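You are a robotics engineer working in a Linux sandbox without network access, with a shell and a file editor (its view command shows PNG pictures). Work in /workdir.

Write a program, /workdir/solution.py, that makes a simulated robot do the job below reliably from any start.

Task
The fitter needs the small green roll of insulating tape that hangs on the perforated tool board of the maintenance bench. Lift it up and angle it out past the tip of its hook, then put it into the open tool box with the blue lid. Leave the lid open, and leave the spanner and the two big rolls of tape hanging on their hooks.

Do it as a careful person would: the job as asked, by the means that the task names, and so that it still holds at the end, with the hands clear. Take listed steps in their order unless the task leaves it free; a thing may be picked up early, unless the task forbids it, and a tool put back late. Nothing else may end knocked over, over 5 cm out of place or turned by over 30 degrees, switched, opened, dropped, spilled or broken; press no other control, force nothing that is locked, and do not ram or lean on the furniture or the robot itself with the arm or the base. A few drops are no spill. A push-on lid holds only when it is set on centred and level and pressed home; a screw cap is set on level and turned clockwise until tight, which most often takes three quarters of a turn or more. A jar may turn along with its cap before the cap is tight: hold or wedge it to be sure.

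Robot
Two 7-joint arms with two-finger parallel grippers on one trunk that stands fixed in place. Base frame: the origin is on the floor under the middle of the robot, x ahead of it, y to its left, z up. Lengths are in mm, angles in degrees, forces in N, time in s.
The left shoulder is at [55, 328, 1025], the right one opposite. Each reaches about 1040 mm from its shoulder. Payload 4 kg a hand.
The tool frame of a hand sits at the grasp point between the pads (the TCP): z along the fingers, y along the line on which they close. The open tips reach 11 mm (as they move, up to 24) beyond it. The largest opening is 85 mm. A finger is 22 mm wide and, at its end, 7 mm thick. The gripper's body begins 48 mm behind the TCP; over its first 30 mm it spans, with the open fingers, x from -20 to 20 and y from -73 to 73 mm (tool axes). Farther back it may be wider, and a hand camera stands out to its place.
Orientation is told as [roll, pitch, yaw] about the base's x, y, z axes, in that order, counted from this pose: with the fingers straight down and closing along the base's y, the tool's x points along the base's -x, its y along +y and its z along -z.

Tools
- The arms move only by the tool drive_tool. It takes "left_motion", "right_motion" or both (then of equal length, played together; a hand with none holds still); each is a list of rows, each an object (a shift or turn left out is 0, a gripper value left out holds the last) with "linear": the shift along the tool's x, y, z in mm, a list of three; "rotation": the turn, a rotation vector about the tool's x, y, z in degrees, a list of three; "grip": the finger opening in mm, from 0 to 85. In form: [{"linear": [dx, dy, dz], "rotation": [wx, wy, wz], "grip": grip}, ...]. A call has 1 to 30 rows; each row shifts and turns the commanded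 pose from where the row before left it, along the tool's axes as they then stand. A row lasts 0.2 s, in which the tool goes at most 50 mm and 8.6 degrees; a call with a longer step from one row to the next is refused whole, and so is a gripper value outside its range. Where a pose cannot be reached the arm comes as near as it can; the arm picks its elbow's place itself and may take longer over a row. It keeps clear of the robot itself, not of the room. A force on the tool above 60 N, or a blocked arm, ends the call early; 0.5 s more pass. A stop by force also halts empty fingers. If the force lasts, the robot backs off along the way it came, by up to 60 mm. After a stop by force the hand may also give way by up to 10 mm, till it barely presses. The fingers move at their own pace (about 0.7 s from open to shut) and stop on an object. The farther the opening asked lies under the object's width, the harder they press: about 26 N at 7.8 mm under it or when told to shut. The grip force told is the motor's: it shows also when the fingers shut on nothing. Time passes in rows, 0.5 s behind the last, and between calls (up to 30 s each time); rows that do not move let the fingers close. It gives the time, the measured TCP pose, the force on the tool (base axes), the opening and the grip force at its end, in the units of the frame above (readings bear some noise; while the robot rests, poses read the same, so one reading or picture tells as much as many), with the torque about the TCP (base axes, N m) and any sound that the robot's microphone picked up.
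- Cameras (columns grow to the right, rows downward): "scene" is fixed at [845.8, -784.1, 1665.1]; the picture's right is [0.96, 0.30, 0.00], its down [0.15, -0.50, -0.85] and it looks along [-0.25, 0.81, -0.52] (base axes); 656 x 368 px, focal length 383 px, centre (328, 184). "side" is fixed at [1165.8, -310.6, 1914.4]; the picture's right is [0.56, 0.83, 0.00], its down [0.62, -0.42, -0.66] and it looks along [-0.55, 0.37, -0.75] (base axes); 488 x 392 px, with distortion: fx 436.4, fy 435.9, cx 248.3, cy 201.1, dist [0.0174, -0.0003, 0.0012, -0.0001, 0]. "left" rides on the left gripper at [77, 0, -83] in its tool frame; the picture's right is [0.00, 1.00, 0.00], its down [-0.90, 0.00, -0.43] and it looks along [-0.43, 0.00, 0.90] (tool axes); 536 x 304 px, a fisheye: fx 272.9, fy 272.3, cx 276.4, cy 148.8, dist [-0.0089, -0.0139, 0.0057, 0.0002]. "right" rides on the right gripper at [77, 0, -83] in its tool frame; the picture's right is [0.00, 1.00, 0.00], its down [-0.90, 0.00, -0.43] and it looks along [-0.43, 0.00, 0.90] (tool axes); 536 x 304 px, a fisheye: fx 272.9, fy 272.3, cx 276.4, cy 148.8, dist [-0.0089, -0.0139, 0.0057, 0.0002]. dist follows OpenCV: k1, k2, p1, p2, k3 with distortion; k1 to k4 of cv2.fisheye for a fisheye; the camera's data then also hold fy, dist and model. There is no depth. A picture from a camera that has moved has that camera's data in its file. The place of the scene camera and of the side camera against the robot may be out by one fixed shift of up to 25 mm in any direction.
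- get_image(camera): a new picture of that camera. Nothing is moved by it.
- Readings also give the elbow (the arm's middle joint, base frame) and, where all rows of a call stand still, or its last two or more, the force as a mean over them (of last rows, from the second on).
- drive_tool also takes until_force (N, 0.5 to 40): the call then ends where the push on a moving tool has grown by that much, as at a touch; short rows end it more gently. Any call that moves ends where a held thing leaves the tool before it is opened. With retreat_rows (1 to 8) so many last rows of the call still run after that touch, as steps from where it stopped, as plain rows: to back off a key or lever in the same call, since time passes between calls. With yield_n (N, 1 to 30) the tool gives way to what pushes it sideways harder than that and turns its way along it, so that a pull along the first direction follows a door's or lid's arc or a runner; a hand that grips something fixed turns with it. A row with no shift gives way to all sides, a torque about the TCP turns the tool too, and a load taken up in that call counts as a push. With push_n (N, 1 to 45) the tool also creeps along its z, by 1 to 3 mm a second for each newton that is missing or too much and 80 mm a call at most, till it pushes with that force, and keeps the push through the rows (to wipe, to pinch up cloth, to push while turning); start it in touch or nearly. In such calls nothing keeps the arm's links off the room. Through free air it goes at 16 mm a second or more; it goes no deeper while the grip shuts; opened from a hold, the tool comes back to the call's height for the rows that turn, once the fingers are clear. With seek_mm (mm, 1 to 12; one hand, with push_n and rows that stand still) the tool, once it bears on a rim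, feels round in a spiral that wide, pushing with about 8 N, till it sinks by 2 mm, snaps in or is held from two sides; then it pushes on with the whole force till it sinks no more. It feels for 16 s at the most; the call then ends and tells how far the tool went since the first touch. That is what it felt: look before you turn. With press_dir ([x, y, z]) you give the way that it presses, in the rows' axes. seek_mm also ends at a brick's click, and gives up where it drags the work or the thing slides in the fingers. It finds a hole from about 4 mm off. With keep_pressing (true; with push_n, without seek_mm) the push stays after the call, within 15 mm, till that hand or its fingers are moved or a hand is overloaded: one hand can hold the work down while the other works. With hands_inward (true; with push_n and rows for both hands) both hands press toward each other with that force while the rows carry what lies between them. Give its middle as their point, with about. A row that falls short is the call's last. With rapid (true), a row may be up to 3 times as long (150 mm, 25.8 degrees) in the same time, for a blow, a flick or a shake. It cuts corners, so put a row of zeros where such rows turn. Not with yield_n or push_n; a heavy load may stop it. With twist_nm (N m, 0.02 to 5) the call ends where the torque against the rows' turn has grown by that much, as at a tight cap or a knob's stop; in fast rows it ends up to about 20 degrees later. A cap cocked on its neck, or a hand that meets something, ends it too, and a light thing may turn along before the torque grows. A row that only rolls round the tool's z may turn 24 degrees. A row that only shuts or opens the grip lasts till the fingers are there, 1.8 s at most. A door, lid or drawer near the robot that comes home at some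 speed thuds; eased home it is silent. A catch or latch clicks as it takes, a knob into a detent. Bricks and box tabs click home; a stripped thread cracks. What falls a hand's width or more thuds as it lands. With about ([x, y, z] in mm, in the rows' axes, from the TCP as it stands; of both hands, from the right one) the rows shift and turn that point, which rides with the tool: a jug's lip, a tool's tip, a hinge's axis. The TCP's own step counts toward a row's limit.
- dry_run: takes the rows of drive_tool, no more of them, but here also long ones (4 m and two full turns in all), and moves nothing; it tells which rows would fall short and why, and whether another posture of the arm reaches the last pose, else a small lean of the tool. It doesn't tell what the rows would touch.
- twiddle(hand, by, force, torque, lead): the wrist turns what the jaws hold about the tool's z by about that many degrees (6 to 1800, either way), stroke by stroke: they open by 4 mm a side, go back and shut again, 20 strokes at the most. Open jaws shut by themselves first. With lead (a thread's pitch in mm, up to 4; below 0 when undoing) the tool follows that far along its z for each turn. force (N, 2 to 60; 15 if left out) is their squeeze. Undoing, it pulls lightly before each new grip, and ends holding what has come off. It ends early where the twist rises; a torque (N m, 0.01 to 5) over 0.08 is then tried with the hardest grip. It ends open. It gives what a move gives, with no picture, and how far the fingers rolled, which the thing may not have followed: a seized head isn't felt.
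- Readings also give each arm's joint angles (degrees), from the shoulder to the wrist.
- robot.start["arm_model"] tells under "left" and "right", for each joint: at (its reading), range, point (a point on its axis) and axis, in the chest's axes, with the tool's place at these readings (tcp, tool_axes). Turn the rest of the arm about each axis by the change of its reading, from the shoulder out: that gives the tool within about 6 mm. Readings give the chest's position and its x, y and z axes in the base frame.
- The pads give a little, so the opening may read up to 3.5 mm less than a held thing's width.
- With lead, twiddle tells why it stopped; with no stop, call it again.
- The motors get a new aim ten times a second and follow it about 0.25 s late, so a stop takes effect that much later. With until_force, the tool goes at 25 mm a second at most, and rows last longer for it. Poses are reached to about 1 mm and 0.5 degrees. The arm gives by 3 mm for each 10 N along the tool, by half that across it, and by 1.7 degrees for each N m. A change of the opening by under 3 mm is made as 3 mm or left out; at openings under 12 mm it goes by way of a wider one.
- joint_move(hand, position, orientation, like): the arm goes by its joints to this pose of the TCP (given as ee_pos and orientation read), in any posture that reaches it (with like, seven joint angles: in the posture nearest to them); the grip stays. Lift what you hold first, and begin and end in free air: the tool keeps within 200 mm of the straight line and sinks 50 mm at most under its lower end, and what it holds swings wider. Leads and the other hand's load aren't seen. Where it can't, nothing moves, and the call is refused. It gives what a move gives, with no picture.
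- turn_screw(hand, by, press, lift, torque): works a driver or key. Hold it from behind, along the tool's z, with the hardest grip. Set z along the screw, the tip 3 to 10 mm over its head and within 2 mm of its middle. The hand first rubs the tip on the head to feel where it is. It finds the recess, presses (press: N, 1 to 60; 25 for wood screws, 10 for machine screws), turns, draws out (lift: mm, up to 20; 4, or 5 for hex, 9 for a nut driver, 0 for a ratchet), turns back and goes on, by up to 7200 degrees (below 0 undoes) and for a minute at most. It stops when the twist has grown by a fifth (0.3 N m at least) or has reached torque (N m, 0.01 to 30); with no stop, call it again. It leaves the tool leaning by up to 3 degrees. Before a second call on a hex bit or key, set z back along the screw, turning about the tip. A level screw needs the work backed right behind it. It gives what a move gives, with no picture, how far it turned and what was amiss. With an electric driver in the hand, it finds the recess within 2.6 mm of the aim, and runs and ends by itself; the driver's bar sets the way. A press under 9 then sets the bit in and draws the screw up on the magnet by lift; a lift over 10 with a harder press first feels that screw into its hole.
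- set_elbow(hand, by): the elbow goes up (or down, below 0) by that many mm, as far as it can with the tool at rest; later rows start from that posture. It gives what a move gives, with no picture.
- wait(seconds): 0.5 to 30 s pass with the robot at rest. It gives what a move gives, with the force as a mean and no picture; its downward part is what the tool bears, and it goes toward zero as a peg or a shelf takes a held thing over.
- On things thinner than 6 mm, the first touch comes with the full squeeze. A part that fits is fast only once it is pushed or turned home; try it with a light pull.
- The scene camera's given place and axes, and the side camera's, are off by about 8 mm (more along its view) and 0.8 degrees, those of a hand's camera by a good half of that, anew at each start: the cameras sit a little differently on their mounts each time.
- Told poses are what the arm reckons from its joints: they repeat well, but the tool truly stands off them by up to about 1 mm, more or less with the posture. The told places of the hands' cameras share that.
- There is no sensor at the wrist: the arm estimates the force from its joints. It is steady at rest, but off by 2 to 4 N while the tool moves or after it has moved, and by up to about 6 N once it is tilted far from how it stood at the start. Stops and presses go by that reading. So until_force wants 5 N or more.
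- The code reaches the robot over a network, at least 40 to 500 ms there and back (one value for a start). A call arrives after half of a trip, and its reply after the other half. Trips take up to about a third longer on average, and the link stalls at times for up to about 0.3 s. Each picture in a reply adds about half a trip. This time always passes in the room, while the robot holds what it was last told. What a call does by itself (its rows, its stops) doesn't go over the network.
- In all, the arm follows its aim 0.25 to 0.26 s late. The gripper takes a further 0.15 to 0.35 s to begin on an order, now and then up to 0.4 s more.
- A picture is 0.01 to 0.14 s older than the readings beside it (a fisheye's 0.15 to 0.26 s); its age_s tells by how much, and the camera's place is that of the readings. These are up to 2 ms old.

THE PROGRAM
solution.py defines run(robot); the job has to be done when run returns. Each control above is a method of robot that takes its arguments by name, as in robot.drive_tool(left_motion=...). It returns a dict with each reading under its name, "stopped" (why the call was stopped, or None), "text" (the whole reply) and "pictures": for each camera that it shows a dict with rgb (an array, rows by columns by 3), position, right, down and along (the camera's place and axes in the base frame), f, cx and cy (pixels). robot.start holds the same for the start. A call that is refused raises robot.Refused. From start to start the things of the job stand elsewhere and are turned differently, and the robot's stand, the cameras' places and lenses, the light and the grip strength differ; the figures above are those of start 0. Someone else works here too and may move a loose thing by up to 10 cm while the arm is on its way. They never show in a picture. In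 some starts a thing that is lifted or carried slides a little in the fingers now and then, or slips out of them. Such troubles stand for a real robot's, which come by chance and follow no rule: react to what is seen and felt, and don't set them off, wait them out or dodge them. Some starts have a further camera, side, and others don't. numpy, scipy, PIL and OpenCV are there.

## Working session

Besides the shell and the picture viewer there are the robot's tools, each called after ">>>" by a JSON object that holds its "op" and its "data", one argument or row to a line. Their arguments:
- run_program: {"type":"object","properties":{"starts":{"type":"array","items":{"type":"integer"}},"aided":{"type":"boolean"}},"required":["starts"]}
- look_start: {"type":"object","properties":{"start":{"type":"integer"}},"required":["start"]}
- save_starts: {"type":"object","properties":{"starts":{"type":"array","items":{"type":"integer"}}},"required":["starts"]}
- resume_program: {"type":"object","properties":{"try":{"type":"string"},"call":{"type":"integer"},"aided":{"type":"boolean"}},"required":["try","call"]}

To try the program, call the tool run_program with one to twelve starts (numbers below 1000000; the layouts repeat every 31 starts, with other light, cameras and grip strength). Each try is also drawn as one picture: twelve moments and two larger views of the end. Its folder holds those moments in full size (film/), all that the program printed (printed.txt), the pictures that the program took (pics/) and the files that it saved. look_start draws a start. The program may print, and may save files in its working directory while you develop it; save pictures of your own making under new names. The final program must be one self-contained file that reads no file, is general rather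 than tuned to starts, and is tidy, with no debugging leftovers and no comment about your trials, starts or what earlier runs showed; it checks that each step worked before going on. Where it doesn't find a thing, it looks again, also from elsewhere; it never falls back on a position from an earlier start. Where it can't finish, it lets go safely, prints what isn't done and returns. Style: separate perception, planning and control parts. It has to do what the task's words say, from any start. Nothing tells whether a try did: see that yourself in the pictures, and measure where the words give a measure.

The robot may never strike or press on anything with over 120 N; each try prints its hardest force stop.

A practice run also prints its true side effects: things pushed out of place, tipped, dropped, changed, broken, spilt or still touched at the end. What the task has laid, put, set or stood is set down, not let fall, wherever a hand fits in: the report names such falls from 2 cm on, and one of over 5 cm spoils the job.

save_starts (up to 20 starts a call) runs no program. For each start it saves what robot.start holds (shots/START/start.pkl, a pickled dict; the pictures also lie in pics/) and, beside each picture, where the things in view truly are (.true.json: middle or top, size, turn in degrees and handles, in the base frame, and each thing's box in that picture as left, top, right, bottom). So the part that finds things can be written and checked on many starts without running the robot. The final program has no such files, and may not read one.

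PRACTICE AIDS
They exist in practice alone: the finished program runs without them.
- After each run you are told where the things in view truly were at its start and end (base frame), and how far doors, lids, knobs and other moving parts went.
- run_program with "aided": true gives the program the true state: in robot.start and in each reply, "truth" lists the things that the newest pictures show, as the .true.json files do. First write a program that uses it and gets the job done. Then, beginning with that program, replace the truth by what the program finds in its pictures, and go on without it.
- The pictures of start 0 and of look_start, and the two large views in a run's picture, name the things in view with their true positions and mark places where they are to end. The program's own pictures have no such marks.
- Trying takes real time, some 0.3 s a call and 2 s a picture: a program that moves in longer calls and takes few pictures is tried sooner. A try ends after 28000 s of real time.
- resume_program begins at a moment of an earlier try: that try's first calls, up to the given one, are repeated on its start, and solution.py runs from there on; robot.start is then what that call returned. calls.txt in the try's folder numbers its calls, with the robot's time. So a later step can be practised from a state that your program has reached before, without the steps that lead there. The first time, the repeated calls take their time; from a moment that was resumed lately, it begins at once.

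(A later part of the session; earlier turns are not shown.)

View /workdir/view/ends_022.png

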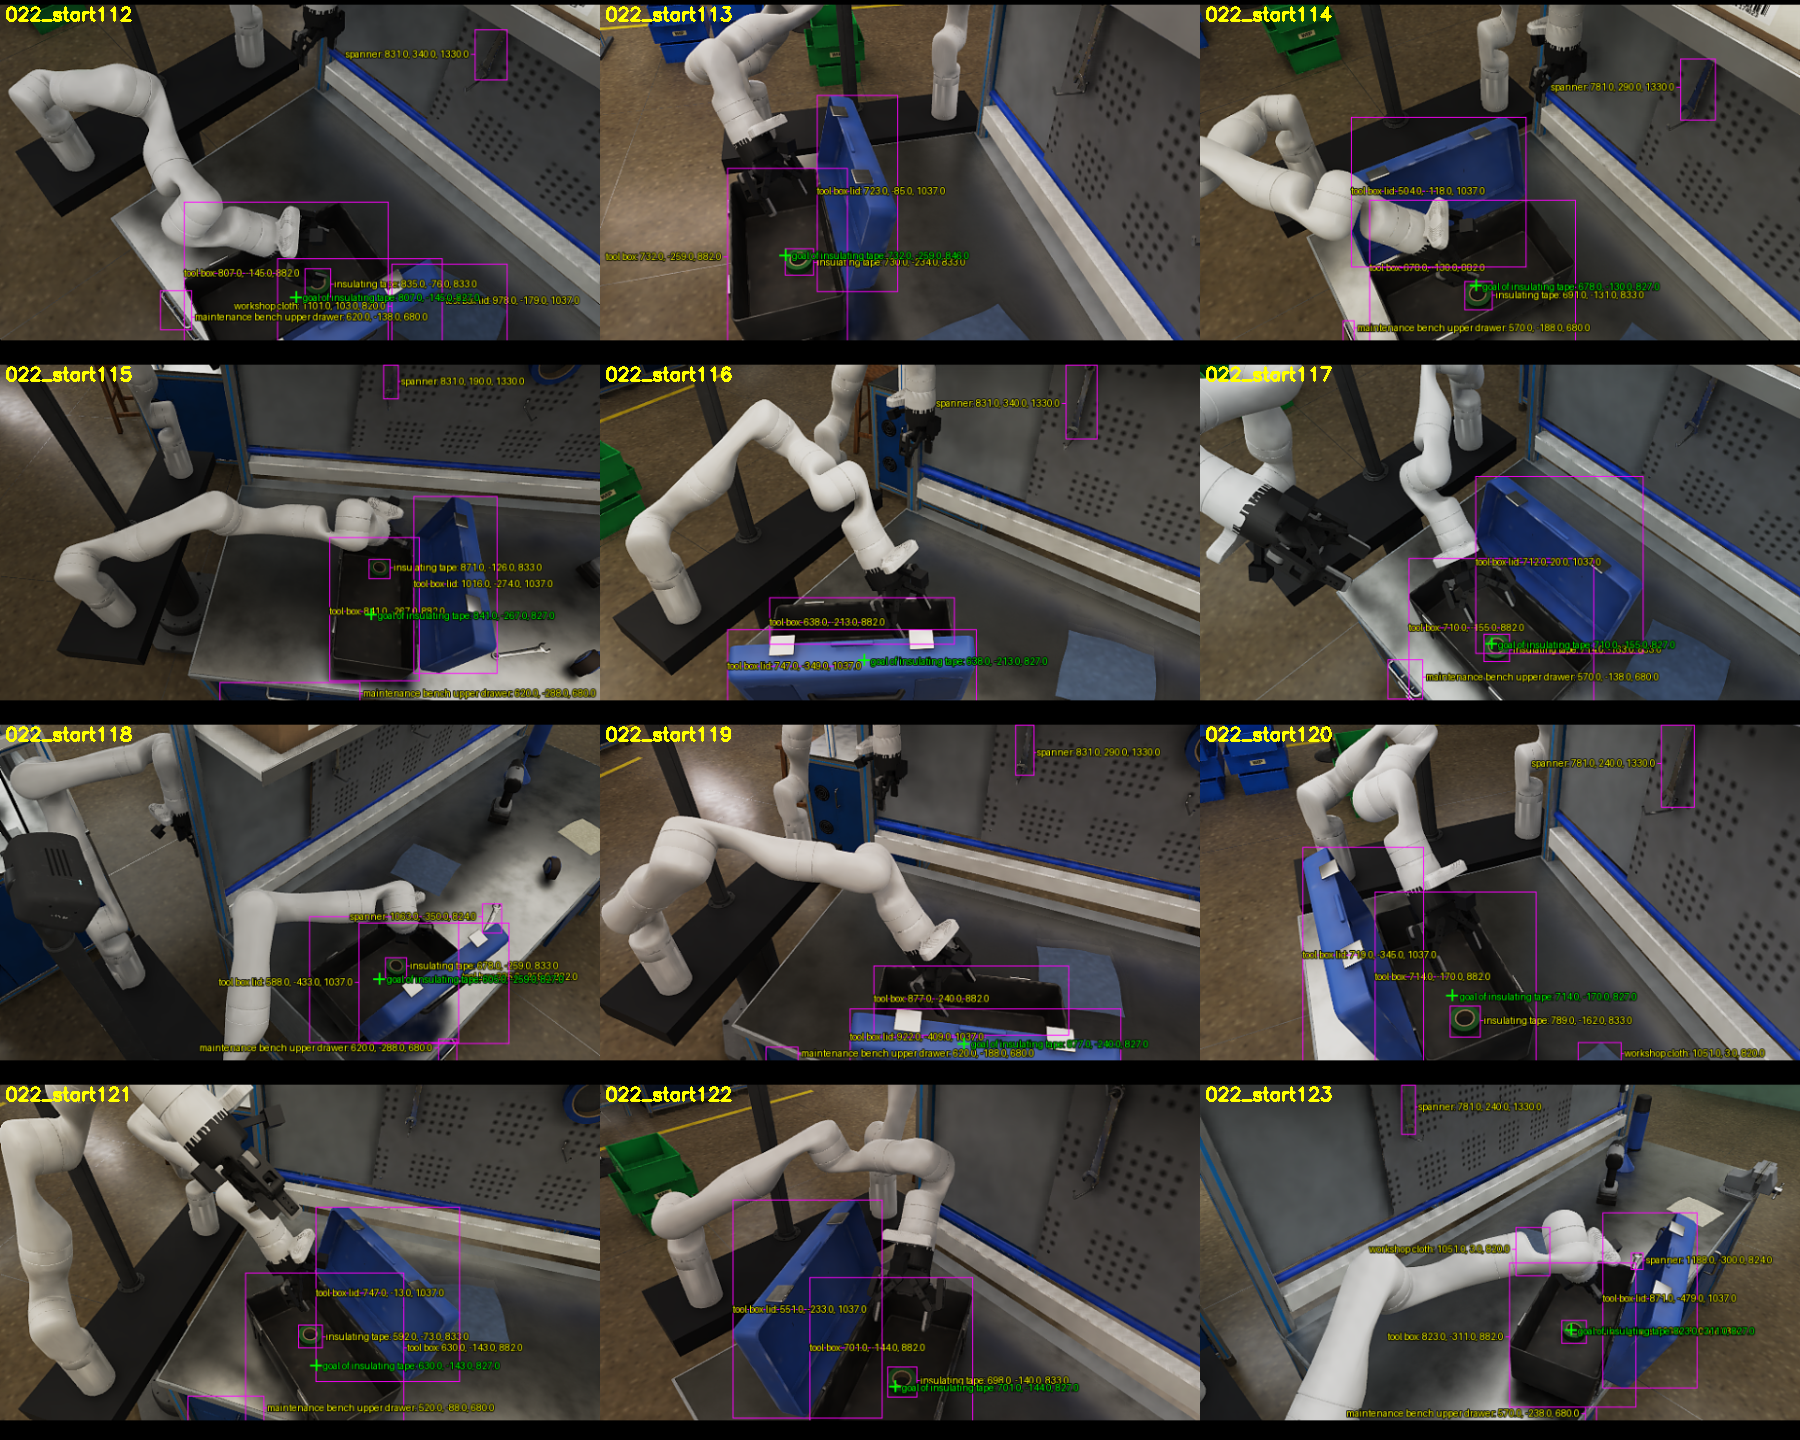

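View /workdir/view/ends_023.png

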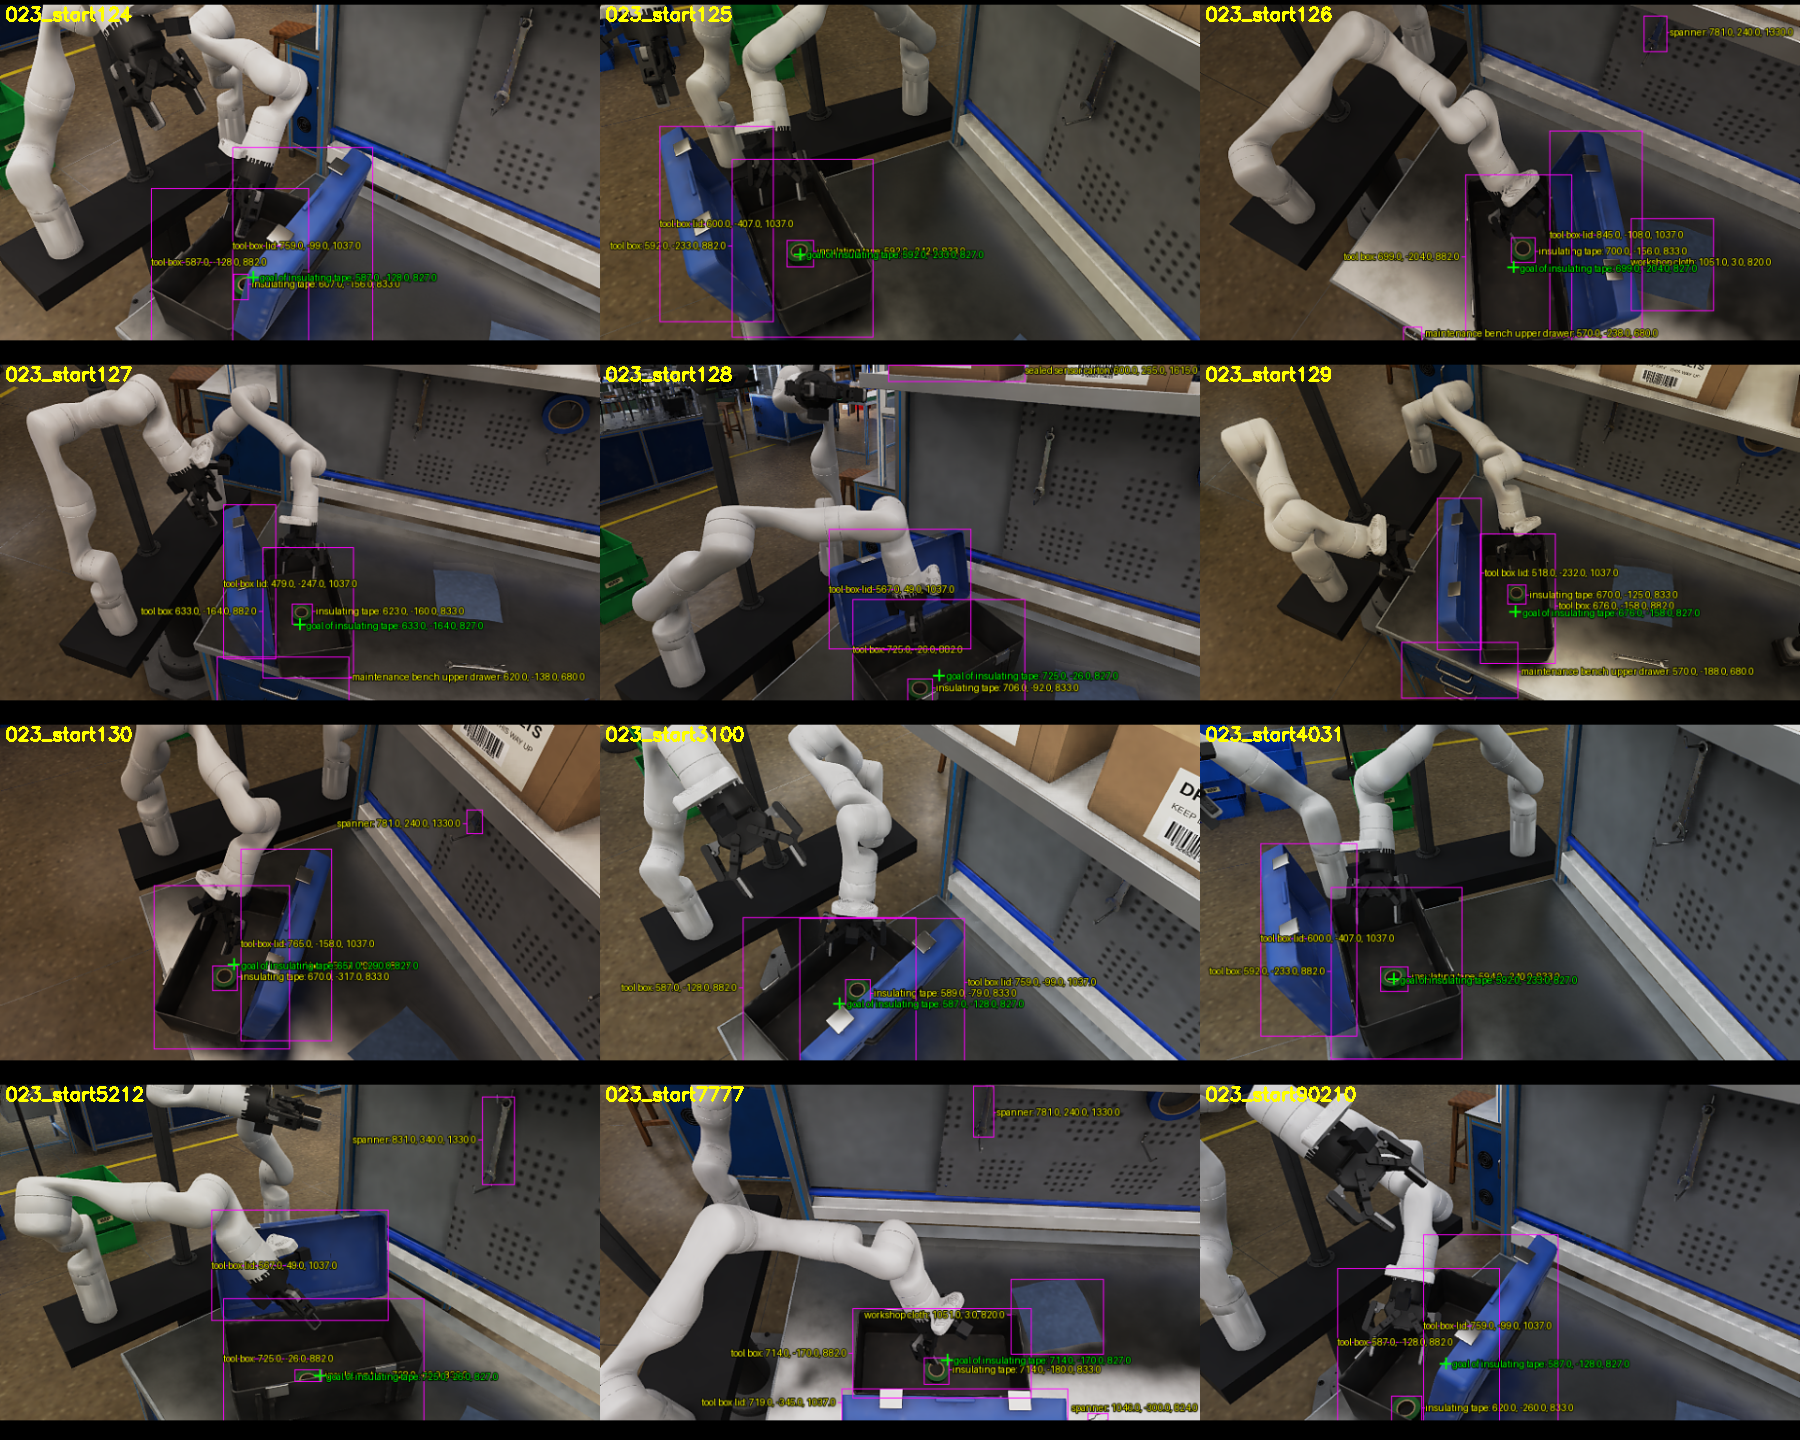

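```bash
cd /workdir && cat ends.py; for s in 116 119; do d=$(ls -d */022_start$s 022_start$s 2>/dev/null | head -1); echo $d; ls $d; ls $d/pics | tail -6; tail -5 $d/printed.txt; done
```

```text
import sys,glob,cv2,numpy as np
ims=[]
for f in sorted(glob.glob(f'runs/{sys.argv[1]}_start*/film.png')):
    im=cv2.imread(f); h,w=im.shape[:2]; im=im[int(h*0.615):,:w//2]; im=cv2.resize(im,(600,360)); cv2.putText(im,f.split('/')[1],(5,20),0,0.6,(0,255,255),2); ims.append(im)
while len(ims)%3: ims.append(0*ims[0])
cv2.imwrite('view/ends.png',np.vstack([np.hstack(ims[i:i+3]) for i in range(0,len(ims),3)]))
runs/022_start116
calls.txt
film
film.png
pics
printed.txt
solution.py
072_right.json
072_right.png
073_scene.json
073_scene.png
074_side.json
074_side.png
Done: the roll lies in the tool box.
runs/022_start119
calls.txt
film
film.png
pics
printed.txt
solution.py
066_right.json
066_right.png
067_scene.json
067_scene.png
068_side.json
068_side.png
Done: the roll lies in the tool box.
```

```bash
cd /workdir && python3 -c "
import cv2,numpy as np
fs=['runs/022_start116/pics/072_right.png','runs/022_start116/pics/074_side.png','runs/022_start119/pics/066_right.png','runs/022_start119/pics/068_side.png']
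ims=[cv2.resize(cv2.imread(f),(700,440)) for f in fs]
cv2.imwrite('view/hidden_ends.png',np.vstack([np.hstack(ims[:2]),np.hstack(ims[2:])]))
"
```

```text
(no output)
```

View /workdir/view/hidden_ends.png

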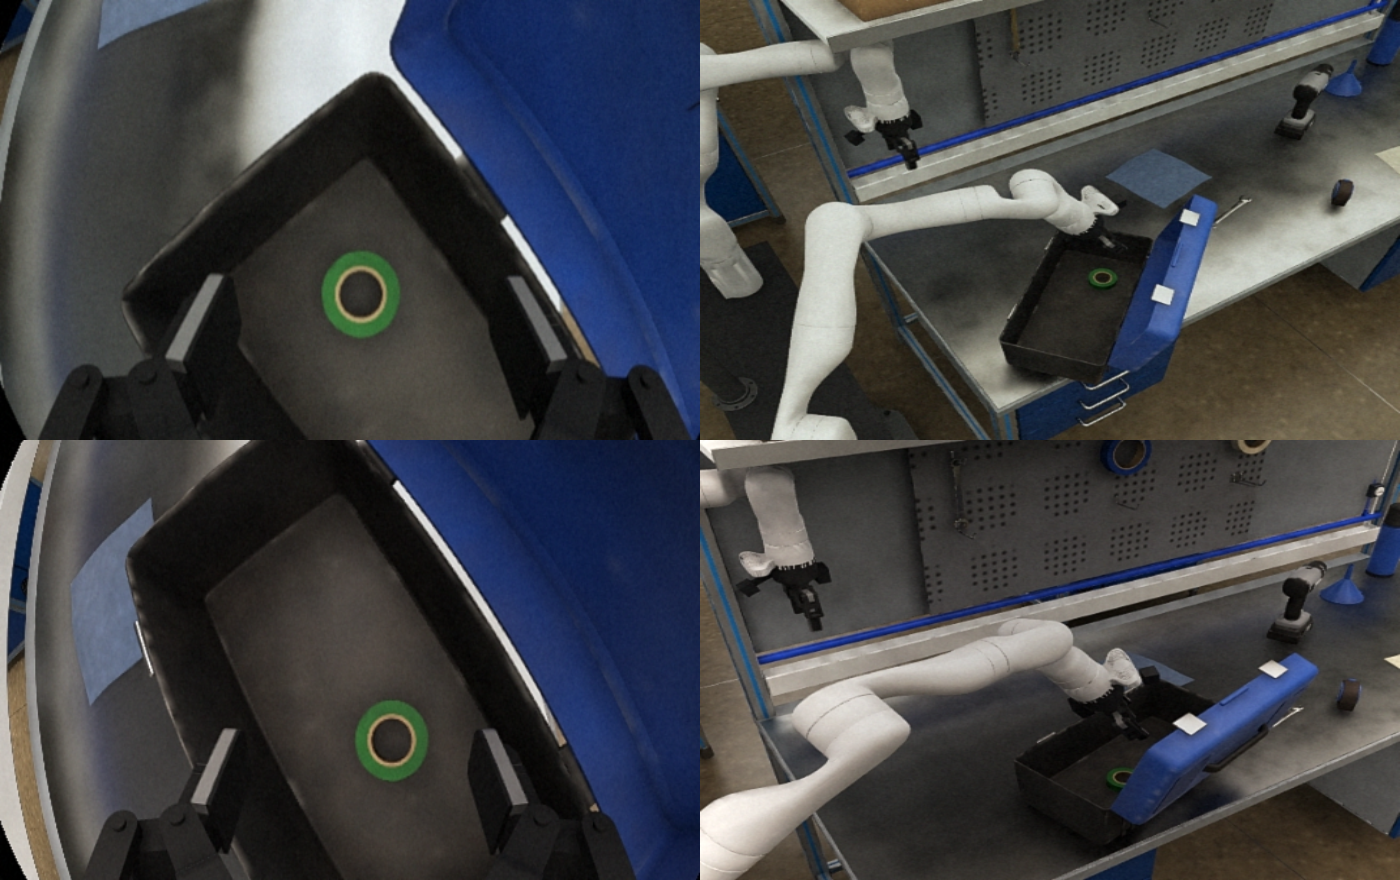

